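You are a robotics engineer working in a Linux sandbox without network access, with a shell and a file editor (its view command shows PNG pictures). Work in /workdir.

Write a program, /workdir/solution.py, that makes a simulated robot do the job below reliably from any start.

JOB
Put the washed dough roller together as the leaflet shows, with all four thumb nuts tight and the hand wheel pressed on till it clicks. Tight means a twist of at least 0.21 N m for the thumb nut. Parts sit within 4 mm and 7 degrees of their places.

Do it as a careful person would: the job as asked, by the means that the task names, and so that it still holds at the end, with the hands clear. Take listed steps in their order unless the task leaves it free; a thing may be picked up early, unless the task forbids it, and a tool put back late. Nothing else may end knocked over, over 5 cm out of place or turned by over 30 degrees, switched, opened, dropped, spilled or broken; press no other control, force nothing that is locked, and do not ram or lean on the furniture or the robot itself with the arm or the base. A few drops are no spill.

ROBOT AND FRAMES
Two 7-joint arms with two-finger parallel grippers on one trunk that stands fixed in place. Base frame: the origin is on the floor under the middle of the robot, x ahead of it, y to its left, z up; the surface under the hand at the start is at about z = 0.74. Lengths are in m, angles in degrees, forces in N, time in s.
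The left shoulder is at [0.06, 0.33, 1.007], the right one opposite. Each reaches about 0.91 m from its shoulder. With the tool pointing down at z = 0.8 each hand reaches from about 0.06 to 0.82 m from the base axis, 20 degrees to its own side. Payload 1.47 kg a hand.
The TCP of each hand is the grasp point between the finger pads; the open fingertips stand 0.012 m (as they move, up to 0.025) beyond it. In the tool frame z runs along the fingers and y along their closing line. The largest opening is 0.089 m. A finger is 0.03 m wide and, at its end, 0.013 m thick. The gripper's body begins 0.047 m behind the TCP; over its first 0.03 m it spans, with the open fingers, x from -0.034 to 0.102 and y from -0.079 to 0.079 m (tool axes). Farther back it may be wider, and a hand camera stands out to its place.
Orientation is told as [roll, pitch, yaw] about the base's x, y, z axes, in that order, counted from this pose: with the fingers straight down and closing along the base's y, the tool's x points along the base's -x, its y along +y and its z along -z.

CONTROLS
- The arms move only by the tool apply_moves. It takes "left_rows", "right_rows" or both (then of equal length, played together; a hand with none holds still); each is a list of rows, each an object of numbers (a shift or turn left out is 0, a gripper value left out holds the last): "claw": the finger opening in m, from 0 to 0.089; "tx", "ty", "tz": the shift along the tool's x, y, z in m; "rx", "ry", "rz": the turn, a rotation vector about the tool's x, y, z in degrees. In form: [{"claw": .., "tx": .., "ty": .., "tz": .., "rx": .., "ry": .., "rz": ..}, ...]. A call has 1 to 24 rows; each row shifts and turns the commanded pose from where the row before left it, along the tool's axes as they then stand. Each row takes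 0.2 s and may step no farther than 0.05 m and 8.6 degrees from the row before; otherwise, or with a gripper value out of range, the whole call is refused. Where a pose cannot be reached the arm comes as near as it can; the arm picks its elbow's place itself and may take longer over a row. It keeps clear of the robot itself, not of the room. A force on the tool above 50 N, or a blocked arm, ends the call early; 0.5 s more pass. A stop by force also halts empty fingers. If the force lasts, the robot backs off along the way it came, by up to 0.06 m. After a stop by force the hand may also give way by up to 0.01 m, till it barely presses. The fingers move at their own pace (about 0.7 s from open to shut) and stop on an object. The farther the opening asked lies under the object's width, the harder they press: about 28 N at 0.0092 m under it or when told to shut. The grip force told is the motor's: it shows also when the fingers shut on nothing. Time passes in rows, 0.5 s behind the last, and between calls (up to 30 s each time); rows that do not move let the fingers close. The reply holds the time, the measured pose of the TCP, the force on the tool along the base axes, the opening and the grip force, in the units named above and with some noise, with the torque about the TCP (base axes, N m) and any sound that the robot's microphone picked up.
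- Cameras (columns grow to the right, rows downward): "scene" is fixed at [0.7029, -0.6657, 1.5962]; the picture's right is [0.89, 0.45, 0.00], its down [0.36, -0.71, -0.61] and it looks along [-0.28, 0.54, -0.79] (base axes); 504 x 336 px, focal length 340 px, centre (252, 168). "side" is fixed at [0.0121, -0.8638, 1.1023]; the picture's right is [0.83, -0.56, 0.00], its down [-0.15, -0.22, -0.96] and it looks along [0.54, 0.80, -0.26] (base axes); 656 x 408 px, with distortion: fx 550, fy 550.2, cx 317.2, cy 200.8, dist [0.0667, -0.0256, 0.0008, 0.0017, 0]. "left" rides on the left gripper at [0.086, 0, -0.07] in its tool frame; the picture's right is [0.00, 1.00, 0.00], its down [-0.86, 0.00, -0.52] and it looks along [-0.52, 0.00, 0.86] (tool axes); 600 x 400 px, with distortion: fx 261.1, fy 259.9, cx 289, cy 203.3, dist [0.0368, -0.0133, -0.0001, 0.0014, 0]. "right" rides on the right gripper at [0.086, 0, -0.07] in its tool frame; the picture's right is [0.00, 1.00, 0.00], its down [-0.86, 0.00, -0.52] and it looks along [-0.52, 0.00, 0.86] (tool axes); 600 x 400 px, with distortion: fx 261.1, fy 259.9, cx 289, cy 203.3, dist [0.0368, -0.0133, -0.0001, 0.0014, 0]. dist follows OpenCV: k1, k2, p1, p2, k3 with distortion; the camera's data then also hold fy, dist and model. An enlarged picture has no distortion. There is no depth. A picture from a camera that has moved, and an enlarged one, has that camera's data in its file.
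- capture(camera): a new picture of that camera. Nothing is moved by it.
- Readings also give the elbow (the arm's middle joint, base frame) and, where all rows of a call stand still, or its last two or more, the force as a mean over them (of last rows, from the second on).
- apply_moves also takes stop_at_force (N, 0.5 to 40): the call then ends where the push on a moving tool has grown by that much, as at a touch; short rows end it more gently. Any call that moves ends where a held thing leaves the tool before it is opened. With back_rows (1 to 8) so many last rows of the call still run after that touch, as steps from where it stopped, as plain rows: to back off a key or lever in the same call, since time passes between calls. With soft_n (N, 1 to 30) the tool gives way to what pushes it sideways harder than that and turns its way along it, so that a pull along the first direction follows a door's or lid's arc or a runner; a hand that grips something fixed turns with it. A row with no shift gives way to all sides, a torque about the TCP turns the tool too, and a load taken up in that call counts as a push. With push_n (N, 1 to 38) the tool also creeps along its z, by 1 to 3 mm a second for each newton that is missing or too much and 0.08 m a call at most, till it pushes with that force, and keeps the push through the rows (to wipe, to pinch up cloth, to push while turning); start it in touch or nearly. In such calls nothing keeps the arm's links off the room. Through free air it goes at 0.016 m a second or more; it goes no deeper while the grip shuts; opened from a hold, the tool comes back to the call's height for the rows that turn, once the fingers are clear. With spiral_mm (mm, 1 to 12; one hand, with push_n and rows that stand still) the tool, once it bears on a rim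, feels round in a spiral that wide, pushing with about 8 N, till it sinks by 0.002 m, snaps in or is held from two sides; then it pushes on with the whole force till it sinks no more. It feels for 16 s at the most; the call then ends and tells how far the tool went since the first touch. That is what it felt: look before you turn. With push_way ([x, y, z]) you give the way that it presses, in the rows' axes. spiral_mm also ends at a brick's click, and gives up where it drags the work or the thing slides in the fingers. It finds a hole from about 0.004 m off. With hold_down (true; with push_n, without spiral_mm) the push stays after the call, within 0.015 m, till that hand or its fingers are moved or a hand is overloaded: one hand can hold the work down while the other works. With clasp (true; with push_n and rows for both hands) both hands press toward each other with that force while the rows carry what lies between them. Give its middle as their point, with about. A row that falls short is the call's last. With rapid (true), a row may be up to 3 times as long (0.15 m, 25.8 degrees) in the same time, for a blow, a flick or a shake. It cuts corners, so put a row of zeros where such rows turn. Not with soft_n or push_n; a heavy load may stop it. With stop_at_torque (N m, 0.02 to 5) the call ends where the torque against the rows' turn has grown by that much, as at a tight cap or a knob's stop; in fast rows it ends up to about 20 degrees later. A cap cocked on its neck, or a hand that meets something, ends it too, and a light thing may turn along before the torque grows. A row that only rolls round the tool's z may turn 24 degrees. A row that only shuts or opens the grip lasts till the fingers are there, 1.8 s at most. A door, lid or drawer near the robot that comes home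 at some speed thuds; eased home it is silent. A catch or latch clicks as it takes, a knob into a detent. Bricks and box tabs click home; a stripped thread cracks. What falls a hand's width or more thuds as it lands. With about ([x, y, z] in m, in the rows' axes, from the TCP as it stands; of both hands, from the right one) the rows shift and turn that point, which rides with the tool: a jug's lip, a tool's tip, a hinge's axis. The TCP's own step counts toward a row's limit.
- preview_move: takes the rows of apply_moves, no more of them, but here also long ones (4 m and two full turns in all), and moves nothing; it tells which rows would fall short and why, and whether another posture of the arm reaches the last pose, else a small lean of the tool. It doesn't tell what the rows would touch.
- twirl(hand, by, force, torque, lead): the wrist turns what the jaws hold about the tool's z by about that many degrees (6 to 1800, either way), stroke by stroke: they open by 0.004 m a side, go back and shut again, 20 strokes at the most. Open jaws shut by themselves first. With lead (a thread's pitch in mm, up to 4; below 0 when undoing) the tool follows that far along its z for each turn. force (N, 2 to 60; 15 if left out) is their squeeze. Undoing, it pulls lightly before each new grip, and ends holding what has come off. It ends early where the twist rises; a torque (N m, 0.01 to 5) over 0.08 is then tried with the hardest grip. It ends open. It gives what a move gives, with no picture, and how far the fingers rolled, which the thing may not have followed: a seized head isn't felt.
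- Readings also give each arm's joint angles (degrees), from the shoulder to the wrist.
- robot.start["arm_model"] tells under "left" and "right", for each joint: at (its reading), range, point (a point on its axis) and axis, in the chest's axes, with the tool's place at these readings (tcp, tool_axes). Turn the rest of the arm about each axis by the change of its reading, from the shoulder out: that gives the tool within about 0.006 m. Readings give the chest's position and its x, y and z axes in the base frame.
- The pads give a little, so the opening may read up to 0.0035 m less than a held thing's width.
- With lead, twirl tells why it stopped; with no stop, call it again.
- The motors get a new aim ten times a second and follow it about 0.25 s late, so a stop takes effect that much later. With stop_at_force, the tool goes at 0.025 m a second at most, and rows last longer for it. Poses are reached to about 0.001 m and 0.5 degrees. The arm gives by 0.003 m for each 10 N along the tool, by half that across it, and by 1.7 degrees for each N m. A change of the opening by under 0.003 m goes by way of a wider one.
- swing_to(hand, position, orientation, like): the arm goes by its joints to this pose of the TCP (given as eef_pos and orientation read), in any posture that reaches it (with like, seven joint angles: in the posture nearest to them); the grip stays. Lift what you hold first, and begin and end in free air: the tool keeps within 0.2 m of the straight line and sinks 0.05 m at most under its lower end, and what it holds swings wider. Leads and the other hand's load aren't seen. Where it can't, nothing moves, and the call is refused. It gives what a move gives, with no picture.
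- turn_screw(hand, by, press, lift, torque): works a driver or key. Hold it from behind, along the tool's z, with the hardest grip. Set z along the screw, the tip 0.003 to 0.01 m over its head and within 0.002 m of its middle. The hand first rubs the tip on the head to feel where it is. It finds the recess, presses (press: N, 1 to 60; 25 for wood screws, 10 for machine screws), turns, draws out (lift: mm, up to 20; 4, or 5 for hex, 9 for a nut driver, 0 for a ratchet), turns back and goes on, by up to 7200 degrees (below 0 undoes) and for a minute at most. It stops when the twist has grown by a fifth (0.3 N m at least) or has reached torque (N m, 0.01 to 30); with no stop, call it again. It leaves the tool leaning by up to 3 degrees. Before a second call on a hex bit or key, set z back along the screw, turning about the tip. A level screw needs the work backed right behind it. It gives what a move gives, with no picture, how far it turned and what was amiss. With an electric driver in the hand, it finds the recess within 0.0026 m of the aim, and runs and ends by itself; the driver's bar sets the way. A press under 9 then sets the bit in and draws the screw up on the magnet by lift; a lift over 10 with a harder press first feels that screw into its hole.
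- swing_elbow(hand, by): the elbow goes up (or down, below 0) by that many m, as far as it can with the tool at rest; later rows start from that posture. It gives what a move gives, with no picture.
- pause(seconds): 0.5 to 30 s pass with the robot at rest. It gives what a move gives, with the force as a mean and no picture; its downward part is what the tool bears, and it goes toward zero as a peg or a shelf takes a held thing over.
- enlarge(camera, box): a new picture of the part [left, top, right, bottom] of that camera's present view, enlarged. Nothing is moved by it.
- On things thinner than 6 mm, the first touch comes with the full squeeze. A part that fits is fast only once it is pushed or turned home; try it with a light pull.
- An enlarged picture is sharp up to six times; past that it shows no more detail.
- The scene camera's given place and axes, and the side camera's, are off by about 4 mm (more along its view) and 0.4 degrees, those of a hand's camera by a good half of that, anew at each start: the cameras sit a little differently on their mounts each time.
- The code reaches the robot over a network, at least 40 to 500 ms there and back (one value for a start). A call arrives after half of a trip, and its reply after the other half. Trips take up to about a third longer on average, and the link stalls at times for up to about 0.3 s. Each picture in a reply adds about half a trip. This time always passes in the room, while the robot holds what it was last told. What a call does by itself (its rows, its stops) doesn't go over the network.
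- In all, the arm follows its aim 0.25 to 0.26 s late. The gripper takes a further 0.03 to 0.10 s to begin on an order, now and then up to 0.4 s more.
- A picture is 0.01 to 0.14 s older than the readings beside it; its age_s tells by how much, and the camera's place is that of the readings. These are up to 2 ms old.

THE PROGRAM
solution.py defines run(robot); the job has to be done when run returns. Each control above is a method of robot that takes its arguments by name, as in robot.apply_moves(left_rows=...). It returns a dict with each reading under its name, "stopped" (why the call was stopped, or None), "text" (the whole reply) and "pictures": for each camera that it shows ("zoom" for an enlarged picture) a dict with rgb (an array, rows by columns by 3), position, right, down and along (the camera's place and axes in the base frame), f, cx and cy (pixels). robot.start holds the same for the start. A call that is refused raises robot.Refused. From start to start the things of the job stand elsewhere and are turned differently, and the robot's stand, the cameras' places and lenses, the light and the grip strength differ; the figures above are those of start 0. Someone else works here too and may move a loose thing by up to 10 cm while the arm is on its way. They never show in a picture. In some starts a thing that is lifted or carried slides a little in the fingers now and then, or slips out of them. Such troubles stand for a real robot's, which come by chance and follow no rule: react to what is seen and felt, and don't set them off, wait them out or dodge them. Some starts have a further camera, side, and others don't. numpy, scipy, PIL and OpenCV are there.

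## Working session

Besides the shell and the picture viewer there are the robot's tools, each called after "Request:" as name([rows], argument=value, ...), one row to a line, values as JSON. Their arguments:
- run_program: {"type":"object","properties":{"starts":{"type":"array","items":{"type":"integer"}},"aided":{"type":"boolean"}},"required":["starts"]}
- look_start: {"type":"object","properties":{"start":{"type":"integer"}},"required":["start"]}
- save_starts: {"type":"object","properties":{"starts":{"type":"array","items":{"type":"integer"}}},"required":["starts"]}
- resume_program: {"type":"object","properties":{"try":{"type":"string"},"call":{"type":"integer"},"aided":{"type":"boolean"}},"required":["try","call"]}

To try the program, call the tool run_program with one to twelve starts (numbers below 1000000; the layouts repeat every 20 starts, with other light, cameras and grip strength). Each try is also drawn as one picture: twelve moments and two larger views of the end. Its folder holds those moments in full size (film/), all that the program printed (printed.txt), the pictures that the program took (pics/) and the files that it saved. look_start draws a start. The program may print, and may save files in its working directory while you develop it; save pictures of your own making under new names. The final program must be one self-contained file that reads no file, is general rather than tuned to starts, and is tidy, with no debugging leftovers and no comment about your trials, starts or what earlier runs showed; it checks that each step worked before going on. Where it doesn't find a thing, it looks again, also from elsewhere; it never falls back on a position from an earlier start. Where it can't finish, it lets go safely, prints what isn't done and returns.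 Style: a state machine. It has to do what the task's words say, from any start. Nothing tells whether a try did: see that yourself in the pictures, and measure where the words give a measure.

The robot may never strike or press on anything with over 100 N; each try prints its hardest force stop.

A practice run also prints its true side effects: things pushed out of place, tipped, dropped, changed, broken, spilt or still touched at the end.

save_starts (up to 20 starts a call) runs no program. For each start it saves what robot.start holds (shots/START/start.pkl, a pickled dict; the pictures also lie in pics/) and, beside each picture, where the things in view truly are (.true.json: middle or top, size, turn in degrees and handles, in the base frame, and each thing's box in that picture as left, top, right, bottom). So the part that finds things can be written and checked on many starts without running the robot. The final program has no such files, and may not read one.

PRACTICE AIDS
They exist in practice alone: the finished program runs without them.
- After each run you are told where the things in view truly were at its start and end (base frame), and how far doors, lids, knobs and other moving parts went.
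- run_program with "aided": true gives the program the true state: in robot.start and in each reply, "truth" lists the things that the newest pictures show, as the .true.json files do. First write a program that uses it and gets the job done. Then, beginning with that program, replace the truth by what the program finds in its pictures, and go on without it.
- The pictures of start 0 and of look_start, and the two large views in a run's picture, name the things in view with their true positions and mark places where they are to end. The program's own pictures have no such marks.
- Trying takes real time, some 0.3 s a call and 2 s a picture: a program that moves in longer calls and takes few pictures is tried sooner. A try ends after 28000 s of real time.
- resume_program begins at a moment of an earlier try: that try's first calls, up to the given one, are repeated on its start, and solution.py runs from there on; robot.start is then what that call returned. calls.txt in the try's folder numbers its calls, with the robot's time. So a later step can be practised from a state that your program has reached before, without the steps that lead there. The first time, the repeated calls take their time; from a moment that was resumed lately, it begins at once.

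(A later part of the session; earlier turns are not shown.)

```bash
cd /workdir && cat src/34_find.py src/36_relief.py src/40_scene.py
```

```text
# ------------------------------------------------------------------ finding things in a set of views

class Chart:
    """A grid over a stretch of the table, onto which the views are laid at a chosen height."""

    def __init__(self, views, low, high, cell, known=()):
        self.views, self.low, self.cell = views, np.array(low), cell
        self.size = tuple(((np.array(high) - low) / cell).astype(int).tolist())
        self.masks = [255 * view.free.astype(np.uint8) for view in views]
        self.hide(known)

    def hide(self, bodies):
        """Leaves out the pixels that these (shape, pose) take up."""
        for (view, mask), (shape, at) in itertools.product(zip(self.views, self.masks), bodies):
            mask[view.covered(shape.solids, at, 1)] = 0

    def places(self, cells):
        return self.low + np.asarray(cells) * self.cell

    def blend(self, height, image_of, then=np.float32):
        """The mean over the views of image_of(view), laid onto the grid; and the weight behind it."""
        total, weight = 0, 1e-3
        x, y = np.meshgrid(*(np.float32(self.low[k] + np.arange(self.size[k]) * self.cell) for k in (0, 1)))
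        plane = np.array([[self.cell, 0, self.low[0]], [0, self.cell, self.low[1]], [0, 0, height]])
        flags = cv2.INTER_LINEAR | cv2.WARP_INVERSE_MAP
        for view, mask in zip(self.views, self.masks):
            eye = view.eye
            warp = view.matrix @ eye[:3, :3].T @ (plane - np.outer(eye[:3, 3], Z))
            over_x, over_y, over_z = eye[:3, 3].tolist()
            slant = cv2.magnitude(x - over_x, y - over_y) / max(over_z - float(height), 0.01)
            share = cv2.warpPerspective(mask, warp, self.size, flags=flags) * ramp(slant, 1.5, 0.4) / 255
            laid = cv2.warpPerspective(image_of(view), warp, self.size, flags=flags, borderMode=cv2.BORDER_REPLICATE)
            total, weight = total + np.atleast_3d(then(laid)) * share[..., None], weight + share
        return (total / np.maximum(weight, 0.25)[..., None]).squeeze(), weight

    def colour(self, colour, height):
        return self.blend(height, lambda view: view.likeness(colour))[0] / 255

    def edges(self, height):
        """The edges at that height, as the cosine and sine of twice their direction, times their strength."""
        def directions(shade):
            by_x, by_y = (cv2.Scharr(shade, -1, dx, 1 - dx, scale=1 / 32) for dx in (1, 0))
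            xx, xy, yy = (cv2.transform(product, np.ones((1, 3))) for product in (by_x ** 2, by_x * by_y, by_y ** 2))
            return np.dstack([yy - xx, -2 * xy]) / (xx + yy + 0.06 ** 2)[..., None]
        return cv2.GaussianBlur(self.blend(height, View.shade, directions)[0], (0, 0), 0.8)

    def peaks(self, scores, spacing, count, least):
        tops = np.argwhere((scores == ndimage.maximum_filter(scores, int(2 * spacing / self.cell) + 1)) & (scores > least))
        return tops[np.argsort(-scores[tuple(tops.T)])[:count]]

    def patches(self, mask, close, least_width):
        """The outlines of the mask's patches, with small gaps closed and narrow pieces left out."""
        for operation, size in ((cv2.MORPH_CLOSE, close), (cv2.MORPH_OPEN, least_width)):
            disc = cv2.getStructuringElement(cv2.MORPH_ELLIPSE, (int(size / self.cell) | 1,) * 2)
            mask = cv2.morphologyEx(mask.astype(np.uint8), operation, disc)
        outlines = cv2.findContours(mask, cv2.RETR_EXTERNAL, cv2.CHAIN_APPROX_SIMPLE)[0]
        return [outline for outline in outlines if cv2.contourArea(outline) * self.cell ** 2 > least_width ** 2 / 2]


def filtered(image, kernel):
    return cv2.filter2D(image, -1, kernel.astype(np.float32), borderType=cv2.BORDER_CONSTANT)


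def standing(shape, turned, ground):
    """The pose, over the origin, in which the shape rests on the ground."""
    return moved(turned, (ground - carry(turned, shape.corners)[:, 2].min()) * Z)


def outline_guesses(chart, shape, resting, yaws, count):
    """Poses where the shape's outline from above meets edges and has the right colour inside."""
    colour = shape.solids[0].colour
    points, tangents, _ = shape.outline(carry(inverse(resting), carry(resting, shape.middle) + Z))
    points, tangents = carry(resting, points), tangents @ resting[:3, :3].T
    level = np.abs(tangents[:, 2]) < 0.7
    heights = points[level, 2]
    height = heights[np.argmax((np.abs(heights - heights[:, None]) < 0.003).sum(1))]
    chosen = level & (np.abs(points[:, 2] - height) < 0.008)
    points, angles = points[chosen], 2 * np.arctan2(tangents[chosen, 1], tangents[chosen, 0])
    faces = [carry(resting, solid.corners) for solid in shape.solids if solid.colour == colour]
    faces = [face for face in faces if face[:, 2].max() > height - 0.008]
    edges, tint = chart.edges(height), chart.colour(colour, height)
    half = int(np.linalg.norm(points[:, :2], axis=1).max() / chart.cell) + 2
    top, best = np.zeros_like(tint), np.zeros_like(tint)
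    for yaw in yaws:
        kernels, spin = np.zeros((3, 2 * half + 1, 2 * half + 1), np.float32), turn(Z, yaw)
        column, row = (carry(spin, points)[:, :2] / chart.cell + half).round().astype(int).T
        for kernel, wave in zip(kernels, (np.cos, np.sin)):
            np.add.at(kernel, (row, column), wave(angles + 2 * np.radians(yaw)) / len(points))
        for face in faces:
            corners = (carry(spin, face)[:, :2] / chart.cell + half).round().astype(np.int32)
            cv2.fillConvexPoly(kernels[2], cv2.convexHull(corners), 1)
        met = filtered(edges[..., 0], kernels[0]) + filtered(edges[..., 1], kernels[1])
        scores = met * filtered(tint, kernels[2] / kernels[2].sum())
        best[scores > top], top = yaw, np.maximum(scores, top)
    return [shift(*chart.places((column, row))) @ turn(Z, best[row, column]) @ resting
            for row, column in chart.peaks(top, 0.02, count, 0.07)]


def patch_guesses(chart, colour, radius, heights, count):
    """The middles of patches of the colour that are about that large and stand alone, each with its score."""
    half = int(2 * radius / chart.cell)
    distance = np.hypot(*np.mgrid[-half:half + 1, -half:half + 1]) * chart.cell / radius
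    inner, outer = (part / part.sum() for part in (distance < 0.8, (distance > 1.4) & (distance < 1.9)))
    scores = []
    for height in heights:
        tint = chart.colour(colour, height)
        around = filtered(tint, outer)
        scores.append(filtered(tint, inner) - around - np.sqrt(np.abs(filtered(tint ** 2, outer) - around ** 2)))
    best, top = np.argmax(scores, 0), np.max(scores, 0)
    return [(np.r_[chart.places((column, row)), heights[best[row, column]]], top[row, column])
            for row, column in chart.peaks(top, 1.2 * radius, count, 0.12)]


def triangulated(views):
    """The places of the features that are seen in two of the views."""
    sift = cv2.SIFT_create(contrastThreshold=0.03)
    features = []
    for view in views:
        keys, looks = sift.detectAndCompute(cv2.cvtColor(view.rgb, cv2.COLOR_RGB2GRAY), view.free.astype(np.uint8))
        if len(keys) > 1:
            features.append((view.eye[:3, 3], view.rays([key.pt for key in keys]), looks))
    points = [np.zeros((0, 3))]
    for (eye, rays, looks), (other_eye, other_rays, other_looks) in itertools.combinations(features, 2):
        pairs = np.array([(best.queryIdx, best.trainIdx) for best, second in cv2.BFMatcher().knnMatch(looks, other_looks, 2)
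                          if best.distance < 0.75 * second.distance], int).reshape(-1, 2)
        first, second = rays[pairs[:, 0]], other_rays[pairs[:, 1]]
        normal = np.cross(first, second)
        sine = np.linalg.norm(normal, axis=1) + 1e-9
        depth = (np.cross(other_eye - eye, second) * normal).sum(1) / sine ** 2
        meet = (sine > 0.15) & (np.abs(normal @ (other_eye - eye)) < 0.002 * sine) & (depth > 0.1)
        points.append((eye + first * depth[:, None])[meet])
    return np.vstack(points)


def find_leaflet(views):
    """A wedge that holds the leaning leaflet, in a list; the list is empty if no such sheet shows."""
    points = triangulated(views)
    points = points[(points[:, 2] > TABLE + 0.015) & (points[:, 2] < TABLE + 0.4)]
    if len(points) < 60:
        return []
    first, second, third = points[np.random.default_rng(0).integers(len(points), size=(3, 500))]
    normals = unit(np.cross(second - first, third - first))
    on = np.abs(points @ normals.T - (normals * first).sum(1)) < 0.004
    on &= (np.abs(normals[:, 2]) < 0.9) & (np.linalg.norm(normals, axis=1) > 0.5)
    points = points[on[:, on.sum(0).argmax()]]
    if len(points) < 60:
        return []
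    middle = points.mean(0)
    normal = np.linalg.svd(points - middle, full_matrices=False)[2][2]
    across = unit(np.cross(Z, normal))
    up = np.cross(normal, across)
    sides = np.percentile((points - middle) @ across, (2, 98)) + span(0.04)
    face = [middle + side * across + (height - middle[2]) * up / up[2]
            for side in sides for height in (TABLE, np.percentile(points[:, 2], 99) + 0.06)]
    return [Solid(face + [(x + 0.02, y, TABLE) for x, y, _ in face])]


# ------------------------------------------------------------------ room to move in

class Relief:
    """The height of everything on the table, on a grid of 1 mm."""
    LOW, SIZE, CELL, UNIT = np.array([0.0, -0.85]), np.array([1100, 1750]), 0.001, 0.0001

    def __init__(self, bodies, ground=None):
        self.heights = np.zeros(self.SIZE[::-1], np.int16) if ground is None else ground.heights.copy()
        self.grown = {0: self.heights}
        for shape, at in bodies:
            for solid in shape.solids:
                self.add(solid, at)

    def cells(self, points):
        return np.clip((points[..., :2] - self.LOW) / self.CELL + 0.5, 0, self.SIZE - 1).astype(int)

    def add(self, solid, at):
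        cells = self.cells(carry(at, solid.corners))
        (left, near), (right, far) = cells.min(0), cells.max(0) + 1
        x = self.LOW[0] + np.arange(left, right) * self.CELL
        y = self.LOW[1] + np.arange(near, far)[:, None] * self.CELL
        top, bottom = np.inf, -np.inf
        for normal, offset in zip(solid.planes[:, :3] @ at[:3, :3].T, solid.planes[:, 3]):
            rise = normal[2] if abs(normal[2]) > 1e-6 else 1e-6
            height = (normal @ at[:3, 3] - offset - normal[0] * x - normal[1] * y) / rise
            top, bottom = (np.minimum(top, height), bottom) if rise > 0 else (top, np.maximum(bottom, height))
        window = self.heights[near:far, left:right]
        window[:] = np.maximum(window, np.where(top >= bottom, (top - TABLE) / self.UNIT + 0.5, 0))

    def lift(self, points, margin=0.0):
        """How far the points must rise to be over all that lies within the margin, sideways, of them."""
        cells = round(margin / self.CELL)
        if cells not in self.grown:
            form = cv2.MORPH_ELLIPSE if 1 < cells < 10 else cv2.MORPH_RECT
            self.grown[cells] = cv2.dilate(self.heights, cv2.getStructuringElement(form, (2 * cells + 1,) * 2))
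        column, row = self.cells(points).T
        return (TABLE + self.grown[cells][row, column] * self.UNIT - points[:, 2]).max()

    def rested(self, shape, at):
        return moved(at, self.lift(carry(at, shape.points)) * Z)

    def tightness(self, tool, width, opening):
        """How little room the hand has at this pose as it closes on a part; infinite if it has none."""
        fingers, rest = (carry(tool, points) for points in hand_skin(hand_at(width), hand_at(opening)))
        cost = 0.0
        for margin, more in ((0.005, 0.3), (0.003, 0.8), (0.002, 1.2), (0.001, np.inf)):
            if self.lift(fingers, margin) < -0.0012:
                break
            cost += more
        for margin, more in ((0.009, 0.8), (0.005, 1.2), (0.003, 2.0), (0.002, np.inf)) if cost < np.inf else ():
            if self.lift(rest, margin) < -margin:
                break
            cost += more
        return cost

    def route(self, arm, goal, opening, load=()):
        """Two poses, over the hand and over the goal, between which the hand and its load clear everything."""
        points = np.vstack([*hand_skin(hand_at(arm.width), hand_at(opening)), np.reshape(load, (-1, 3))])[::2]
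        height = min(arm.now[2, 3], goal[2, 3])
        while True:
            ends = [arm.pulled_in(moved(at, (height - at[2, 3]) * Z)) if height > at[2, 3] + 0.002 else at
                    for at in (arm.now, goal)]
            lack = max(self.lift(carry(at, points), 0.02) for at in [ends[0], *arm.line(*ends), *arm.sweep(*ends)]) + 0.02
            if lack < 0 or height >= TABLE + 0.38:
                return ends
            height = min(height + min(lack, 0.06) + 0.006, TABLE + 0.38)


# ------------------------------------------------------------------ what is where

CLUTTER_HEIGHT, CLUTTER_OVERHANG = 0.05, 0.014


@dataclass(eq=False)
class Thing:
    """A part on the table; until it is `exact`, only its place is known, and that roughly."""
    kind: Kind
    at: np.ndarray
    exact: bool = True

    @property
    def body(self):
        return self.kind.shape if self.exact else self.kind.bulk, self.at

    @property
    def middle(self):
        return carry(self.at, self.kind.core)

    def surroundings(self, margin):
        return carry(self.at, box(*zip(self.kind.shape.middle - self.kind.shape.half - margin,
                                       self.kind.shape.middle + self.kind.shape.half + margin)).corners)


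class Scene:
    """The base, the parts fitted to it, the loose parts, and everything else that is on the table."""
    BASE_FREEDOM = freedom((0.004, 0.004, 0.00005), (0, 0, 2.5))

    def __init__(self):
        self.base, self.fitted, self.loose = None, [], []
        self.leaflet, self.pegs, self.cradles = [], [], []
        self.blanks = []  # places where a close look showed no part
        self.bumps = []  # tool poses that the fingers could not get down to
        self.front, self.ground, self.reliefs = 0.2, Relief([]), {}

    def bodies(self, without=None):
        machine = [self.base.body] if self.base else []
        machine += [(step.kind.shape, self.base.at @ step.seat) for step in self.fitted]
        return machine + [thing.body for thing in self.loose if thing is not without]

    def relief(self, without=None):
        bodies = self.bodies(without)
        key = self.ground, *(at.tobytes() for _, at in bodies)
        if key not in self.reliefs:
            self.reliefs = {key: Relief(bodies, self.ground)}
        return self.reliefs[key]

    def neighbours(self, part):
        """The loose things that may be in the way of the fingers at this part, the nearest first."""
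        def gap(thing):
            points = carry(inverse(thing.at) @ part.at, part.kind.shape.points)
            return min(solid.gap(points).min() for solid in thing.body[0].solids)
        return sorted((thing for thing in self.loose if thing is not part and gap(thing) < 0.03), key=gap)

    def read(self, views, wanted):
        """Finds the base, the wanted parts (a count for each kind) and the lie of the ground in the views."""
        self.find_base(views)
        self.loose = []
        self.leaflet = find_leaflet(views) or self.leaflet
        self.front = self.find_front(views)
        hidden = [(Shape([solid]), UPRIGHT) for solid in self.leaflet]
        chart = self.chart(views, 0.003, self.bodies() + hidden, self.front - 0.04)
        for kind in wanted:
            if not kind.patch:
                self.find_large(chart, kind, wanted[kind])
        if not self.fitted:
            lying = [freedom(0.002, (0 if thing.kind.grips is ROLLER_GRIPS else 1, 1, 2), thing.at[:3, :3])
                     for thing in self.loose]
            calibrate([self.base, *self.loose], [self.BASE_FREEDOM, *lying], views, [(0, 0.001), (0, 0.0005), (0, 0.0003), (0, 0)])
            self.pegs = self.pegs or [(FRAME_PEGS, thing.at) for thing in self.loose if thing.kind is FRAME]
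        chart = self.chart(views, 0.002, self.bodies() + hidden, self.front + 0.002)
        self.map_ground(chart)
        for kind in sorted(wanted, key=lambda kind: -kind.patch):
            if kind.patch:
                self.find_small(chart, kind, wanted[kind])
        self.cradles = self.cradles or [thing.body for thing in self.loose
                                        if thing.kind in (STEEL_ROLLER, WOODEN_ROLLER, BAR, WHEEL)]

    def chart(self, views, cell, known, near):
        middle = self.base.at[1, 3]
        return Chart(views, (near, middle - 0.68), (0.90, middle + 0.66), cell, known)

    def find_base(self, views):
        shape, found = BASE.shape, Fit(None)
        upper = [(step.kind.shape, step.seat) for step in self.fitted]
        if self.base:
            found = fit(shape, self.base.at, views, [(part, self.base.at @ seat) for part, seat in upper],
                        self.BASE_FREEDOM)
        if found.support < 0.4:
            chart = Chart(views, (0.15, -0.45), (0.85, 0.55), 0.004)
            for guess in outline_guesses(chart, shape, standing(shape, UPRIGHT, TABLE), range(0, 180, 6), 3):
                found = best_of([found, fit(shape, guess, views, [(part, guess @ seat) for part, seat in upper],
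                                            self.BASE_FREEDOM)])
        if found.at is None:
            raise Trouble("the base is not to be seen")
        base = Thing(BASE, found.at)
        if not self.fitted:
            calibrate([base], [self.BASE_FREEDOM], views, [(0.008, 0), (0.006, 0), (0.003, 0), (0, 0.001), (0, 0.0005)])
            found = fit(shape, base.at, views, [], self.BASE_FREEDOM, wide=False)
        if found.support < 0.25:
            raise Trouble("the base is not to be seen")
        if self.base and self.base.at[:3, 0] @ base.at[:3, 0] < 0:
            base.at = base.at @ turn(Z, 180)
        self.base = base

    def find_front(self, views):
        """The table's front edge: where the dark floor gives way to the light top."""
        middle = self.base.at[1, 3]
        chart = Chart(views, (0.12, middle - 0.35), (self.base.at[0, 3], middle + 0.35), 0.003)
        shade, weight = chart.blend(TABLE, View.shade)
        seen = weight > 0.25
        rises = (np.diff(shade.mean(2), axis=1) * (seen[:, 1:] & seen[:, :-1])).mean(0)
        return chart.places((ndimage.gaussian_filter1d(rises, 1).argmax() + 0.5, 0))[0]

    def find_large(self, chart, kind, count):
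        rolls = kind.grips is ROLLER_GRIPS
        for rest, rise in itertools.product(kind.rests, (0.002 if kind is BAR else -0.003, 0.012)):
            resting = standing(kind.shape, rest, BOARD_TOP + rise)
            yaws = range(0, 360 if kind is STEEL_ROLLER or rest is not UPRIGHT else 180, 6)
            fits = []
            for guess in outline_guesses(chart, kind.shape, resting, yaws, count + 3):
                axes, lever = (guess @ inverse(rest))[:3, :3], -guess[:3, :3] @ kind.shape.middle
                loose = freedom((0.005, 0.005, 0.008), (0 if rolls else 3, 3, 3), axes, lever)
                fits.append(fit(kind.shape, guess, chart.views, self.bodies(), loose))
            for found in sorted(fits, key=lambda found: -found.support):
                thing = Thing(kind, found.at)
                taken = any(np.linalg.norm(thing.middle - other.middle) < 0.03 for other in self.loose)
                if count and found.support > 0.34 and found.count > 100 and not taken:
                    self.loose.append(thing)
                    chart.hide([thing.body])
                    count -= 1
            if not count:
                return

    def find_small(self, chart, kind, count):
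        height = kind.shape.half[2]
        guesses = patch_guesses(chart, kind.shape.solids[0].colour, kind.patch,
                                [ground + 1.2 * height for ground in (TABLE, BOARD_TOP)], count + 4)

        def promise(guess):
            return guess[1] - 0.3 * sum(np.linalg.norm((guess[0] - blank)[:2]) < 0.015 for blank in self.blanks)

        guesses = [guess for guess in guesses if self.ground.lift(guess[0][None]) < 0.01]
        for place, _ in sorted(guesses, key=promise, reverse=True)[:count]:
            at = self.ground.rested(kind.shape, pose(place - kind.core))
            self.loose.append(Thing(kind, at, exact=False))
            chart.hide([self.loose[-1].body])

    def map_ground(self, chart):
        """Maps the boards and the clutter; the room to the left of the boards is unknown and kept out of."""
        wood, weight = chart.blend(BOARD_TOP, lambda view: view.likeness(WOOD))
        boards = [cv2.boxPoints(cv2.minAreaRect(outline)) for outline in chart.patches(wood > 128, 0.07, 0.09)]
        odd = (weight > 0.25) & (wood / 255 + chart.colour(PLAIN, TABLE) + chart.colour(BLACK, TABLE) < 0.4)
        odd = cv2.fillPoly(odd.astype(np.uint8), [board.astype(np.int32) for board in boards], 0) if boards else odd
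        feet = [chart.places(cv2.approxPolyDP(cv2.convexHull(outline), 1.5, True)[:, 0])
                for outline in chart.patches(odd, 0.02, 0.05)]
        clutter = [prism(foot, TABLE + CLUTTER_HEIGHT, CLUTTER_OVERHANG) for foot in feet]
        boards = [prism(chart.places(board), BOARD_TOP) for board in boards]
        left = max([self.base.at[1, 3] + 0.40] + [board.corners[:, 1].max() for board in boards]) + 0.16
        beyond = box((0, 1.1), (left, left + 0.3), (TABLE, TABLE + 0.6))
        self.ground = Relief([(Shape([*boards, *clutter, *self.leaflet, beyond]), UPRIGHT), *self.pegs])
        chart.hide([(Shape([prism(foot, TABLE + CLUTTER_HEIGHT)]), UPRIGHT) for foot in feet])

    def orient(self, thing, views):
        """Finds out from close views how a small part lies."""
        shape, core, blockers, found = thing.kind.shape, thing.kind.core, self.bodies(thing), Fit(thing.at)
        ground = self.relief(thing)
        for batch, degrees in zip(thing.kind.orientations, ((8, 8, 13), 15)):
            rough = []
            for turned in batch:
                start = moved(turned, thing.middle - carry(turned, core))
                start = moved(start, np.clip(ground.lift(carry(start, shape.points)), -0.006, 0.006) * Z)
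                loose = freedom(0.0045, degrees, lever=-turned[:3, :3] @ core)
                rough.append(search(shape, start, views, [], loose, most=110, draws=600))
            for start in sorted(rough, key=lambda each: -each.support)[:6]:
                loose = freedom(0.0015, 6, lever=-start.at[:3, :3] @ core)
                found = best_of([found, fit(shape, start.at, views, blockers, loose)])
            if found.support > 0.56:
                break
        return found

    def clearings(self, arms, radius):
        """The flattest open places: one for each arm and one for both."""
        relief, stride = Relief(self.cradles, self.relief()), 5
        heights = relief.heights[::stride, ::stride] * relief.UNIT + TABLE
        places = relief.LOW + np.dstack(np.mgrid[:heights.shape[0], :heights.shape[1]][::-1]) * stride * relief.CELL
        room = sum(ndimage.distance_transform_edt((np.abs(heights - level) < 0.001) & (places[..., 0] > self.front))
                   for level in (TABLE, BOARD_TOP)) * stride * relief.CELL
        awkward = [np.maximum(np.abs(np.linalg.norm(places - arm.shoulder[:2], axis=2) - 0.45) - 0.12, 0) for arm in arms]
        far = np.linalg.norm(places - self.base.at[:2, 3], axis=2)
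        scores = np.minimum(room, radius + 0.015) + 0.3 * np.minimum(room, radius + 0.05) - 0.03 * far
        return [places.reshape(-1, 2)[np.argmax(scores - 0.4 * cost)] for cost in (sum(awkward), *awkward)]
```

```bash
cd /workdir && cat src/45_plan.py; sed -n 1,250p src/50_job.py
```

```text
# ------------------------------------------------------------------ planning

PICK_ROOM, RELEASE_ROOM = (0.018, 0.011, 0.006), (0.009, 0.005)


@dataclass(eq=False)
class Spot:
    """A pose that a part is taken from or brought to, and where, from there, it waits on the way."""
    at: np.ndarray
    waiting: np.ndarray
    step: Step = None


@dataclass
class Stance:
    """How a hand stands at a spot, and how far its fingers open there."""
    cost: float = np.inf
    tool: np.ndarray = None
    opening: float = 0.0


@dataclass
class Plan:
    cost: float = np.inf
    arm: Arm = None
    grip: Grip = None
    pick: Stance = None
    goal: Spot = None


def on_table(at):
    return Spot(at, 0.055 * Z)


def seat_of(step, base):
    """The step's spot; the part waits before its entry, and higher than the rods."""
    waiting = (step.entry + 0.008) * np.array(step.out, float)
    waiting[2] = ROD_TOP + 0.022 - carry(step.seat, step.kind.shape.corners)[:, 2].min()
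    return Spot(base.at @ step.seat, base.at[:3, :3] @ waiting, step)


class Planner:
    """Chooses arm, grip and stances for one part.

    The hand may stay short of its stance by `give`; if it is `staying`, it keeps to its present orientation.
    """

    def __init__(self, arms, scene, part, give=0.0, staying=False):
        self.arms, self.scene, self.kind, self.give, self.staying = arms, scene, part.kind, give, staying
        self.relief, self.stances = scene.relief(part), {}

    def stance(self, arm, spot, grip, rooms):
        key = arm, spot, grip, rooms
        if key not in self.stances:
            options, best = [], Stance()
            for same in self.kind.symmetries:
                tool = spot.at @ same @ grip.at
                change = apart(tool, arm.now)[1] if self.staying else 0
                if tool[2, 2] < -0.47 and abs(tool[2, 1]) < 0.52 and change < 20:
                    cost = np.degrees(np.arccos(min(-tool[2, 2], 1))) / 40 + 3 * abs(tool[2, 1]) + change / 5
                    cost += 4 * sum(apart(tool, bump)[0] < 0.03 and abs(tool[:3, 1] @ bump[:3, 1]) > 0.85
                                    for bump in self.scene.bumps)
                    options.append((cost + max(arm.strain(tool), arm.strain(moved(tool, spot.waiting))), tool))
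            for (cost, tool), (rank, room) in itertools.product(sorted(options, key=lambda o: o[0]), enumerate(rooms)):
                cost, opening = cost + 0.4 * rank, grip.width + room
                if cost < best.cost and not grip.fouls(self.kind.shape, opening):
                    cost += self.relief.tightness(moved(tool, self.give * Z), grip.width, opening)
                    best = Stance(cost, tool, opening) if cost < best.cost else best
            self.stances[key] = best
        return self.stances[key]

    def direct(self, origin, goals):
        """The best way to bring the part to a goal in one grip; `goals` gives the cost that follows each."""
        best, least = Plan(), min(goals.values(), default=np.inf)
        for grip, arm in itertools.product(sorted(self.kind.grips, key=lambda grip: grip.cost), self.arms):
            if grip.cost + least >= best.cost:
                break
            pick = self.stance(arm, origin, grip, PICK_ROOM)
            for goal, onward in goals.items():
                cost = grip.cost + pick.cost + onward
                if cost < best.cost:
                    cost += self.stance(arm, goal, grip, RELEASE_ROOM).cost
                    best = Plan(cost, arm, grip, pick, goal) if cost < best.cost else best
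        return best

    def lay_bys(self):
        """Spots on open ground where the part can be set down; a roller would roll off them."""
        shape, spots = self.kind.shape, []
        for place in () if self.kind.grips is ROLLER_GRIPS else self.scene.clearings(self.arms, np.linalg.norm(shape.half)):
            for turned in products(turns(Z, 45), self.kind.rests):
                at = self.relief.rested(shape, moved(turned, np.r_[place, TABLE] - carry(turned, shape.middle)))
                points = carry(at, shape.points)
                level = abs(points[:, 2].min() - TABLE - self.relief.lift(np.r_[place, TABLE][None])) < 0.001
                new = all(max(apart(at @ same, spot.at)) > 0.05 for spot in spots[-24:] for same in self.kind.symmetries)
                if level and new and self.relief.lift(points, 0.009) < 0.001 and points[:, 0].min() > self.scene.front:
                    spots.append(on_table(at))
        return spots

    def plan(self, origin, seats, relays=True):
        """Straight to a seat if that goes well enough; else by way of lay-bys, to change the grip or the hand."""
        goals, spots = dict.fromkeys(seats, 0.0), []
        best = self.direct(origin, goals)
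        for bearable in (9, 18) if relays else ():
            if best.cost > bearable:
                spots = spots or self.lay_bys()
                goals = {spot: 3 + self.direct(spot, goals).cost for spot in spots}
                best = min(best, self.direct(origin, goals), key=lambda plan: plan.cost)
        return best


def has_room(arm, tool, relief):
    """Whether the arm can hold its hand there, well clear of everything."""
    return arm.strain(tool) < np.inf and relief.lift(carry(tool, hand_skin(hand_at(WIDEST))[1][::4]), 0.02) < -0.02


def vantages(arm, thing, scene, count, avoid=()):
    """Tool poses from which the hand camera has a good look at the thing, each from another side."""
    relief, blockers = scene.relief(), scene.bodies(thing)
    probes = carry(thing.at, thing.kind.shape.points[::len(thing.kind.shape.points) // 30])
    options = []
    for off, ahead, aside in itertools.product(range(-120, 121, 40), (25, 6), (-26, -13, 0, 13, 26)):
        tool = looking_at(thing.middle, arm.bearing(thing.at) + 180 + off, 0.29, 0, ahead, aside)
        if has_room(arm, tool, relief):
            eye = carry(tool, CAMERA_MOUNT[:3, 3])
            way = unit(thing.middle - eye)
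            hidden = 1 - in_sight(eye, probes, blockers).mean()
            options.append((4 * hidden + 3 * (1 + way[2]) + 0.3 * arm.strain(tool), tool, way))
    chosen, ways, last = [], [unit(thing.middle - view.eye[:3, 3]) for view in avoid], arm.now
    for _ in range(count if options else 0):
        def cost(option):
            angle = min([np.degrees(np.arccos(min(option[2] @ other, 1))) for other in ways] + [32])
            trip = np.linalg.norm(option[1][:3, 3] - last[:3, 3]) + abs(arm.roll_for(option[1]) - arm.roll_for(last)) / 250
            return option[0] + trip - angle / 12
        _, last, way = min(options, key=cost)
        chosen.append(last)
        ways.append(way)
    return chosen


# ------------------------------------------------------------------ the job

class State(enum.Enum):
    """Each state is carried out by the method of Assembly that bears its name."""
    SURVEY = "find the base and the parts"
    CHOOSE = "choose the next part and look at it closely"
    PLAN = "choose the hand, the grip and the seat"
    CLEAR = "move a neighbour out of the part's way"
    PICK = "take the part"
    CARRY = "bring it before its seat"
    INSERT = "slide it in"
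    TIGHTEN = "run a nut down and tighten it"
    PRESS = "press the wheel on"
    RELEASE = "let go"
    CHECK = "see that the part sits right"
    SET_DOWN = "put the part on the table"
    RECOVER = "get clear after trouble"
    FINISH = "take the hands away"
    END = "return"


# Rounds of survey views for the left arm: the point looked at (x, and y from the base), yaw, tilt.
# The right arm's are their mirror images.
SURVEYS = [
    [((0.50, 0.32), 90, -10), ((0.52, 0.28), 190, -10), ((0.50, 0.0), 270, 0), ((0.47, 0.0), 150, 5), ((0.58, 0.0), 30, 15)],
    [((0.62, 0.36), 80, 8), ((0.42, 0.38), 150, -8), ((0.40, 0.12), 240, -5), ((0.56, 0.02), 200, -5), ((0.66, 0.14), 50, 12)],
    [((0.44, 0.44), 100, 0), ((0.64, 0.30), 200, -12), ((0.62, 0.18), 285, 10), ((0.42, -0.05), 220, 5), ((0.48, 0.12), 60, -5)],
]
# Where, in mm from the aim, one try after the other feels for a part's way in.
PROBES = [(0, 0)] * 3 + [(1.5, 0), (-1.5, 0), (0, 1.5), (0, -1.5), (2, 2), (-2, -2), (2, -2), (-2, 2)]
MOST_TROUBLES = 8
STROKE, NUT_TORQUE = 300, 0.30
WHEEL_HOME_PUSH, MOST_WHEEL_PUSH = 4, 17


class Assembly:
    """The state machine that works through the leaflet."""

    def __init__(self, robot):
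        self.robot, self.scene = robot, Scene()
        self.arms = [Arm(robot, side) for side in ("left", "right")]
        self.arm, self.todo = self.arms[0], list(LEAFLET)
        self.part = self.plan_made = self.grip = self.goal = self.aim = None
        self.close_views, self.surveys, self.troubles = [], 0, 0
        self.left_at = None  # how far short of its seat the part was left, while that is still to be checked
        self.fast = False

    def run(self):
        state = State.SURVEY
        while state is not State.END:
            try:
                state = getattr(self, state.name.lower())()
            except (Trouble, self.robot.Refused) as trouble:
                print(f"Trouble in trying to {state.value}: {trouble}")
                state = self.after_trouble(state, trouble)
        for name, count in collections.Counter(step.kind.name for step in self.todo).items():
            print(f"Not done: {count} x {name}")
        if not self.todo:
            print("The dough roller is put together.")

    def after_trouble(self, state, trouble):
        self.troubles += 1
        if state is State.FINISH or self.troubles > MOST_TROUBLES + 3:
            return State.END
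        if isinstance(trouble, Dropped):
            self.grip = None
            if state in (State.INSERT, State.PRESS):
                self.left_at = self.short_of(self.aim.tool)
        if self.left_at is not None:
            self.grip = None
        return State.SET_DOWN if self.grip and state is not State.SET_DOWN else State.RECOVER

    # -------------------------------------------------------------- moves and looks that the states share

    def home(self, arm):
        middle = self.scene.base.at[1, 3] if self.scene.base else 0.0
        place = pose((0.24, min(middle + 0.45, 0.5) if arm.sign > 0 else -0.5, 1.08))
        return upright_tool(place[:3, 3], arm.bearing(place) + 180 + np.clip(arm.roll, -60, 60))

    def work_with(self, arm):
        """Takes the other hand out of this one's way."""
        for other in self.arms:
            if other is not arm and apart(other.now, self.home(other))[0] > 0.12:
                self.cross(other, self.home(other))
        self.arm = arm

    def travel(self, arm, goal, claw=None):
        self.work_with(arm)
        self.cross(arm, goal, claw)

    def cross(self, arm, goal, claw=None):
        """Takes the hand up, across and down to the goal; on the way the fingers go to the opening `claw`."""
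        load = carry(inverse(self.grip.at), self.part.kind.shape.points) if self.grip else ()
        raised, over = self.scene.relief().route(arm, goal, claw or arm.width, load)
        stopped = raised is not arm.now and arm.move(*arm.line(arm.now, raised))
        self.check_hold()
        stopped = stopped or arm.swing(over)
        self.check_hold()
        if over is not goal:
            stopped = stopped or arm.move(*arm.line(arm.now, goal), claw=claw)
            self.check_hold()
        if stopped or (np.array(apart(arm.now, goal)) > (0.012, 5)).any():
            arm.shunned.append(goal)
            raise Trouble(f"the {arm.side} hand did not get there ({stopped or 'out of reach'})")
        if claw and abs(arm.width - claw) > 0.0012:
            arm.fingers(claw)

    def check_hold(self):
        if self.grip and self.arm.width < self.grip.width - 0.0045:
            raise Dropped(f"the {self.part.kind.name} has left the fingers")

    def look_at(self, thing, count, avoid=()):
        """Close views of a thing, by the hand at work unless the other one is much nearer."""
        views = []
        for arm in sorted(self.arms, key=lambda arm: np.linalg.norm(thing.middle - arm.shoulder) - 0.15 * (arm is self.arm)):
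            for tool in vantages(arm, thing, self.scene, count - len(views), [*avoid, *views]):
                with contextlib.suppress(Trouble):
                    self.travel(arm, tool)
                    views.append(arm.camera.take(thing.surroundings(0.025)))
        if not views:
            raise Trouble(f"there is no good look at the {thing.kind.name}")
        return views

    def out(self):
        return self.scene.base.at[:3, :3] @ self.goal.step.out if self.goal.step else Z

    def short_of(self, tool):
        return (self.arm.now[:3, 3] - tool[:3, 3]) @ self.out()

    # -------------------------------------------------------------- finding

    def look_round(self, middle):
        """The next round of survey views."""
        outlooks, self.surveys, views = SURVEYS[self.surveys % len(SURVEYS)], self.surveys + 1, []
        for arm in sorted(self.arms, key=lambda arm: arm is not self.arm):
            for (x, y), yaw, tilt in outlooks:
                tool = arm.pulled_in(looking_at(np.array([x, middle + arm.sign * y, TABLE]), arm.sign * yaw, 0.40, tilt))
                if has_room(arm, tool, self.scene.relief()):
                    with contextlib.suppress(Trouble):
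                        self.travel(arm, tool, claw=WIDEST)
                        views.append(arm.camera.take())
        return views

    def survey(self):
        scene, first = self.scene, [arm.camera.first for arm in self.arms]
        views = [] if self.surveys else first
        for _ in range(2):
            views = views + self.look_round(scene.base.at[1, 3] if scene.base else red_middle(first))
            scene.read(views, collections.Counter(step.kind for step in self.todo))
            if len(scene.loose) == len(self.todo):
                break
        if not scene.fitted:
            self.choose_wheel_side()
        return State.CHOOSE

    def choose_wheel_side(self):
        """The base is the same both ways round: the wheel goes to the end where it is easier to press on."""
        scene, costs = self.scene, []
        wheels = [thing for thing in scene.loose if thing.kind is WHEEL] or [scene.base]
        nearest = min(self.arms, key=lambda arm: np.linalg.norm(wheels[0].middle - arm.shoulder))
        scene.fitted = LEAFLET[:-1]
        planner = Planner(self.arms, scene, Thing(WHEEL, UPRIGHT))
        scene.fitted = []
        for same in BASE.symmetries:
            seat = seat_of(LEAFLET[-1], Thing(BASE, scene.base.at @ same))
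            costs.append(min(grip.cost + planner.stance(arm, seat, grip, RELEASE_ROOM).cost + 5 * (arm is not nearest)
                             for grip in WHEEL.grips for arm in self.arms))
        scene.base.at = scene.base.at @ BASE.symmetries[np.argmin(costs)]

    def inspect(self, thing):
        """Finds out how a small part lies; returns the close views of it, or none if it is not there."""
        self.scene.blanks.append(thing.middle)
        views = self.look_at(thing, 2)
        found = self.scene.orient(thing, views)
        if found.support < 0.42:
            return []
        self.scene.blanks.pop()
        thing.at, thing.exact = found.at, True
        return views

    def choose(self):
        if not self.todo:
            return State.FINISH
        kind = self.todo[0].kind
        self.part = next((thing for thing in self.scene.loose if thing.kind is kind), None)
        if not self.part:
            raise Trouble(f"no {kind.name} is to be seen")
        for other in self.scene.neighbours(self.part):
            if not other.exact:
                self.inspect(other)
        self.close_views = self.inspect(self.part) if kind.patch else []
        if kind.patch and not self.close_views:
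            raise Trouble(f"the {kind.name} is not where it was seen")
        return State.PLAN

    def adopt_plan(self, seats):
        """Takes on the best plan that the robot confirms, if there is one; with no seats, one for a lay-by."""
        for _ in range(8):
            planner = Planner(self.arms, self.scene, self.part)
            plan = planner.plan(on_table(self.part.at), seats or planner.lay_bys(), seats and self.left_at is None)
            if not plan.arm:
                break
            take, put = plan.pick.tool, planner.stance(plan.arm, plan.goal, plan.grip, RELEASE_ROOM).tool
            self.work_with(plan.arm)
            if plan.arm.can_reach(take, put):
                self.plan_made, self.goal = plan, plan.goal
                return True
            plan.arm.shunned.append(put if plan.arm.can_reach(take) else take)
        return False

    def plan(self):
        steps = [step for step in self.todo if step.kind is self.part.kind] if self.left_at is None else [self.goal.step]
        if self.adopt_plan([seat_of(step, self.scene.base) for step in steps]):
            return State.PICK
        if self.left_at is not None:
            raise Trouble(f"there is no way to take the {self.part.kind.name} again")
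        return State.CLEAR

    def clear(self):
        name, self.close_views = self.part.kind.name, []
        self.troubles += 1
        for self.part in self.scene.neighbours(self.part) if self.troubles <= MOST_TROUBLES else ():
            if self.part.exact and self.adopt_plan([]):
                return State.PICK
        raise Trouble(f"there is no way to bring the {name} to its seat")

    # -------------------------------------------------------------- handling

    def pick(self):
        plan, part, scene = self.plan_made, self.part, self.scene
        arm, grip, shape = plan.arm, plan.grip, part.kind.shape
        back = way_off(plan.pick.tool)
        self.travel(arm, moved(plan.pick.tool, 0.055 * back), claw=plan.pick.opening)
        view, others, lever = arm.camera.take(), scene.bodies(part), part.at[:3, 3] - part.middle
        loose = freedom(0.0012, 3, lever=lever) if self.close_views else freedom((0.002, 0.002, 0.0005), (0.3, 0.3, 1.5), lever=lever)
        found = fit(shape, part.at, [view, *self.close_views], others, loose)
        if fit(shape, found.at, [view], others, 0.4 * loose, wide=False).support < 0.2:
            raise Trouble(f"the {part.kind.name} is no longer there")
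        tool, part.at = found.at @ inverse(part.at) @ plan.pick.tool, found.at
        stopped = arm.move(moved(tool, 0.05 * back), moved(tool, 0.008 * back), step=0.01, stop_at_force=5)
        stopped = stopped or arm.move(tool, step=0.0025, stop_at_force=5)
        if stopped and apart(arm.now, tool)[0] > 0.005:
            arm.shunned.append(tool)
            scene.bumps.append(tool)
            raise Trouble(f"the fingers met something on their way to the {part.kind.name}")
        if not stopped:
            arm.settle(tool, 0.001)
        off = (inverse(tool) @ arm.now)[:3, 3] * (1, 0, 1)
```

```bash
cd /workdir && sed -n 250,520p src/50_job.py
```

```text
        off = (inverse(tool) @ arm.now)[:3, 3] * (1, 0, 1)
        arm.fingers(0)
        if abs(arm.width - grip.width) > 0.004:
            arm.fingers(plan.pick.opening)
            raise Trouble(f"the fingers did not close on the {part.kind.name} as they should")
        self.grip = Grip(inverse(part.at) @ tool @ pose(off), grip.width)
        scene.loose.remove(part)
        if self.left_at is not None:
            self.take_aim(staying=True)
            return State.PRESS if part.kind is WHEEL else State.INSERT
        arm.move(moved(arm.now, 0.025 * Z), step=0.007)
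        self.check_hold()
        return State.CARRY if self.goal.step else State.SET_DOWN

    def take_aim(self, staying=False):
        """Works out how the hand must stand at the goal, with the part as it now lies in the fingers."""
        if self.goal.step:
            self.goal = seat_of(self.goal.step, self.scene.base)
        planner = Planner(self.arms, self.scene, self.part, 0.003, staying)
        self.aim = planner.stance(self.arm, self.goal, self.grip, RELEASE_ROOM)
        if self.aim.tool is None:
            raise Trouble(f"the {self.part.kind.name} cannot be brought home in this grip")

    def measure(self):
        """One look shows how the part lies in the fingers, and that the base has stayed where it was."""
        view, shape, base = self.arm.camera.take(), self.part.kind.shape, self.scene.base
        start = view.tool @ inverse(self.grip.at)
        lever, across = start[:3, 3] - carry(view.tool, 0.015 * Z), view.tool[:3, 1]
        crosswise = unit(np.cross(across, carry(start, self.part.kind.core) - view.eye[:3, 3]))
        axes = np.array([crosswise, across, np.cross(crosswise, across)]).T
        narrow = freedom((0.001, 0.0002, 0.0004), (0.2, 1, 0.2), axes, lever)
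        wide = freedom((0.007, 0.0003, 0.005), (0.5, 10, 0.5), axes, lever)
        held = steady_or_shifted(shape, start, [view], [], narrow, wide)
        if held.support < 0.45:
            pivot = view.tool @ shift(z=0.015)
            swung = [pivot @ turn(Y, degrees) @ inverse(pivot) @ start for degrees in range(-60, 61, 15)]
            held = best_of([held, *(fit(shape, at, [view], [], wide) for at in swung)])
        if held.support < 0.3:
            raise Trouble(f"it is not clear how the {self.part.kind.name} lies in the fingers")
        self.grip = Grip(inverse(held.at) @ view.tool, self.grip.width)
        found = steady_or_shifted(BASE.shape, base.at, [view], self.scene.bodies()[1:] + [(shape, held.at)],
                                  freedom((0.0003, 0.0003, 0.0001), (0, 0, 0.1)), Scene.BASE_FREEDOM)
        if found.count > 30 and found.support < 0.15:
            raise Trouble("the base is no longer where it was")
        if found.support > 0.5 and (np.array(apart(found.at, base.at)) > (0.0015, 1)).any():
            base.at = found.at

    def carry(self):
        self.take_aim()
        for _ in range(3):
            self.travel(self.arm, moved(self.aim.tool, self.goal.waiting))
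            self.measure()
            self.take_aim(staying=True)
            if (np.array(apart(self.arm.now, moved(self.aim.tool, self.goal.waiting))) < (0.006, 4)).all():
                return State.INSERT
        raise Trouble(f"the {self.part.kind.name} keeps shifting in the fingers")

    def push(self, seat, force):
        """Moves in toward the seat till the force grows by that much; slowly where a touch is to be expected."""
        step, depths = self.goal.step, [self.short_of(seat)]
        end = step.short - 0.004 * step.out[2]
        while depths[-1] > end:
            near = min(abs(depths[-1] - step.entry), abs(depths[-1] - step.short)) < 0.012
            depths.append(max(depths[-1] - (0.002 if near else 0.008), end))
        self.arm.move(*(moved(seat, depth * self.out()) for depth in depths[1:] or [end]), stop_at_force=force)
        self.check_hold()

    def insert(self):
        arm, step, out = self.arm, self.goal.step, self.out()
        across, arm.heard, self.fast = self.scene.base.at[:3, 1], "", False
        for first, second in PROBES:
            seat = moved(self.aim.tool, 0.001 * (first * across + second * np.cross(out, across)))
            mouth = moved(seat, (step.entry + 0.004) * out)
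            stopped = arm.move(moved(seat, self.goal.waiting) if self.short_of(mouth) > 0.02 else mouth, mouth,
                               step=0.01, stop_at_force=5)
            self.check_hold()
            if stopped:
                raise Trouble(f"the {step.kind.name} met something on the way to its seat")
            self.left_at = None
            arm.settle(mouth, along=out)
            self.push(seat, 5)
            if self.short_of(seat) < max(step.entry - 0.008, step.short + 0.003) and self.work_in(seat):
                self.left_at = step.short
                return {NUT: State.TIGHTEN, WHEEL: State.PRESS}.get(step.kind, State.RELEASE)
            if not self.draw_out(seat, np.clip(arm.force @ out, 0, 25) + 12):
                return State.RELEASE
            self.measure()
            self.take_aim(staying=True)
        raise Trouble(f"the {step.kind.name} does not go in")

    def work_in(self, seat):
        """Eases a part that has begun to go in but binds, giving way to what pushes it sideways."""
        arm, out = self.arm, self.out()
        for force in (7, 10, 13, 16):
            if self.short_of(seat) < self.goal.step.short + 0.0025:
                return True
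            sideways = arm.force - (arm.force @ out) * out
            seat = moved(seat, np.clip(0.0003 * sideways, -0.001, 0.001))
            arm.move(moved(seat, (self.short_of(seat) + 0.003) * out))
            self.push(seat, force)
        return self.short_of(seat) < self.goal.step.short + 0.0025

    def tighten(self):
        """Runs the nut down stroke by stroke, with the hand upright over the rod, then twists it tight."""
        arm, seat = self.arm, self.goal.at
        down = (seat @ NUT.grips[0].at)[:3, 3]

        def centred():
            return upright_tool(down + self.left_at * Z, lean_and_yaw(arm.now)[1])

        if not self.grip or (np.array(apart(arm.now, centred())) > (0.0025, 2.5)).any():
            if self.grip:
                self.let_go()
            arm = min(self.arms, key=lambda arm: np.linalg.norm(down - arm.shoulder) - 0.1 * (arm is self.arm))
            start = upright_tool(down + self.left_at * Z, arm.bearing(seat) + 180 + 130)
            self.travel(arm, moved(start, 0.04 * Z), claw=0.044)
            if arm.move(start, step=0.01, stop_at_force=5):
                raise Trouble("the fingers met something on their way to the nut")
            arm.settle(start, 0.001)
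        self.grip = None
        for _ in range(14):
            degrees = max(arm.roll + STROKE / 2, 10)
            count = int(degrees / 24) + 1
            sink = min(THREAD_PITCH * degrees / 360, self.left_at)
            stopped = arm.play([{"claw": 0.025}] + [{"rz": degrees / count, "tz": sink / count}] * count, stop_at_torque=0.12)
            if arm.width < 0.026:
                raise Trouble("the nut is not on its rod")
            if stopped:
                arm.read(self.robot.twirl(hand=arm.side, by=360, force=15, torque=NUT_TORQUE, lead=1000 * THREAD_PITCH))
                self.fast = "torque" in (arm.reply["stopped"] or "")
                if self.fast:
                    return State.RELEASE
            self.left_at -= sink
            degrees = STROKE / 2 - arm.roll
            count = int(abs(degrees) / 24) + 1
            arm.play([{"claw": 0.038}] + [{"rz": -degrees / count}] * count)
            arm.settle(centred(), 0.001)
        raise Trouble("the nut does not get tight")

    def press(self):
        """Pushes the wheel on, a millimetre at a time, till it has clicked and bears on its stop."""
        arm, out, free = self.arm, self.out(), self.arm.force
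        push = 0.0
        while self.short_of(self.aim.tool) > -0.005 and push < (WHEEL_HOME_PUSH if clicked(arm) else MOST_WHEEL_PUSH):
            arm.play([dict(zip(("tx", "ty", "tz"), (-0.001 * out @ arm.now[:3, :3]).tolist()))] + [{"tx": 0.0}] * 2)
            self.check_hold()
            push = (arm.force - free) @ out
        self.fast = clicked(arm)
        if not self.fast and self.draw_out(self.aim.tool, max(push, 0) + 6):
            raise Trouble("the wheel did not click")
        return State.RELEASE

    def draw_out(self, seat, force):
        """Takes the part back out of its way in; where it sticks, it is to be left."""
        depth, goal = self.short_of(seat), moved(seat, (self.goal.step.entry + 0.01) * self.out())
        loosened = moved(self.arm.now, 0.004 * self.out())
        stuck = self.arm.move(*self.arm.between(self.arm.now, loosened, 0.001), goal, step=0.005, stop_at_force=force)
        self.check_hold()
        self.left_at = depth if stuck else None
        return not stuck

    def let_go(self):
        """Opens the fingers just enough, and lifts the hand off."""
        arm, self.grip = self.arm, None
        if arm.width < self.aim.opening - 0.002:
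            arm.fingers(self.aim.opening)
        off = moved(arm.now, 0.02 * way_off(arm.now))
        height = max(self.aim.tool[2, 3] + self.goal.waiting[2] - 0.01, off[2, 3] + 0.01)
        arm.move(*arm.between(arm.now, off, 0.005), moved(off, (height - off[2, 3]) * Z), step=0.03)

    def release(self):
        self.let_go()
        return State.CHECK

    def check(self):
        """Looks for the part in its seat, and failing that on the way into it."""
        step, scene, part, views = self.goal.step, self.scene, self.part, []
        seat, out = scene.base.at @ step.seat, self.out()
        part.at = moved(seat, max(self.left_at, 0) * out if not self.fast else 0 * Z)
        loose = freedom((0.0015, 0.0015, 0.003), 2, seat[:3, :3], part.at[:3, 3] - part.middle)
        if part not in scene.loose:
            scene.loose.insert(0, part)
        for depths in ([0], np.arange(0, step.entry + 0.006, 0.005)):
            views += self.look_at(part, 2, views)
            found = best_of([steady_or_shifted(step.kind.shape, moved(seat, depth * out), views, scene.bodies(part),
                                               0.2 * loose, loose) for depth in depths])
            seated = found.support > 0.3 and (np.array(apart(found.at, seat)) < (0.0035, 6)).all()
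            if seated and (self.fast or step.kind not in (NUT, WHEEL)):
                return self.tick_off(step)
        part.at, self.left_at, self.close_views = found.at, max((found.at[:3, 3] - seat[:3, 3]) @ out, 0), views[-2:]
        self.troubles += 1
        if found.support < 0.42 or self.troubles > MOST_TROUBLES:
            self.left_at = None
            scene.loose.remove(part)
            raise Trouble(f"the {step.kind.name} is not in its seat")
        if step.kind is NUT and self.left_at < step.short + 0.003:
            scene.loose.remove(part)
            return State.TIGHTEN
        return State.PLAN

    def tick_off(self, step):
        self.scene.loose.remove(self.part)
        self.scene.fitted.append(step)
        self.todo.remove(step)
        self.troubles, self.left_at, self.fast = 0, None, False
        for arm in self.arms:
            arm.shunned = []
        return State.CHOOSE

    def set_down(self):
        """Puts the part on the planned lay-by; after trouble, back where it came from or on any lay-by."""
        arm, planned = self.arm, not self.goal.step
        if not planned:
            planner = Planner(self.arms, self.scene, self.part)
            spots = [on_table(self.part.at)] + planner.lay_bys()
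            self.goal = min(spots, key=lambda spot: planner.stance(arm, spot, self.grip, RELEASE_ROOM).cost
                            + (spot is not spots[0]))
        self.take_aim()
        self.travel(arm, moved(self.aim.tool, self.goal.waiting))
        if not arm.move(moved(self.aim.tool, 0.01 * Z), step=0.01, stop_at_force=3):
            arm.move(moved(self.aim.tool, -0.012 * Z), step=0.002, stop_at_force=3)
        self.check_hold()
        self.part.at = arm.now @ inverse(self.grip.at)
        self.scene.loose.insert(0, self.part)
        self.let_go()
        return State.CHOOSE if planned else State.RECOVER

    def recover(self):
        """Leaves the hands empty and raised, for a new look."""
        arm = self.arm
        if self.grip:
            arm.move(moved(arm.now, (TABLE - arm.now[2, 3]) * Z), step=0.004, stop_at_force=3)
            arm.fingers(min(self.grip.width + 0.012, WIDEST))
            self.grip = None
        elif self.left_at is not None and arm.width < self.aim.opening - 0.002:
            arm.fingers(self.aim.opening)
        arm.move(*arm.line(arm.now, arm.pulled_in(moved(arm.now, max(TABLE + 0.27 - arm.now[2, 3], 0.01) * Z))), step=0.02)
        if self.troubles > MOST_TROUBLES:
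            return State.FINISH
        return State.SURVEY if self.left_at is None else State.CHECK

    def finish(self):
        self.travel(self.arm, self.home(self.arm))
        return State.END


def clicked(arm):
    return "snap" in arm.heard or "click" in arm.heard


def way_off(tool):
    """The steepest way up that does not take a finger against what lies between them."""
    return unit(Z - tool[2, 1] * tool[:3, 1])


def red_middle(views):
    """About how far to the left the base's red plate lies."""
    chart = Chart(views, (0.2, -0.4), (0.8, 0.5), 0.005)
    red = cv2.blur(chart.colour(RED, TABLE + PLATE_TOP), (31, 31))
    return chart.places(np.unravel_index(red.argmax(), red.shape)[::-1])[1] if red.max() > 0.15 else 0.0


def run(robot):
    Assembly(robot).run()
```

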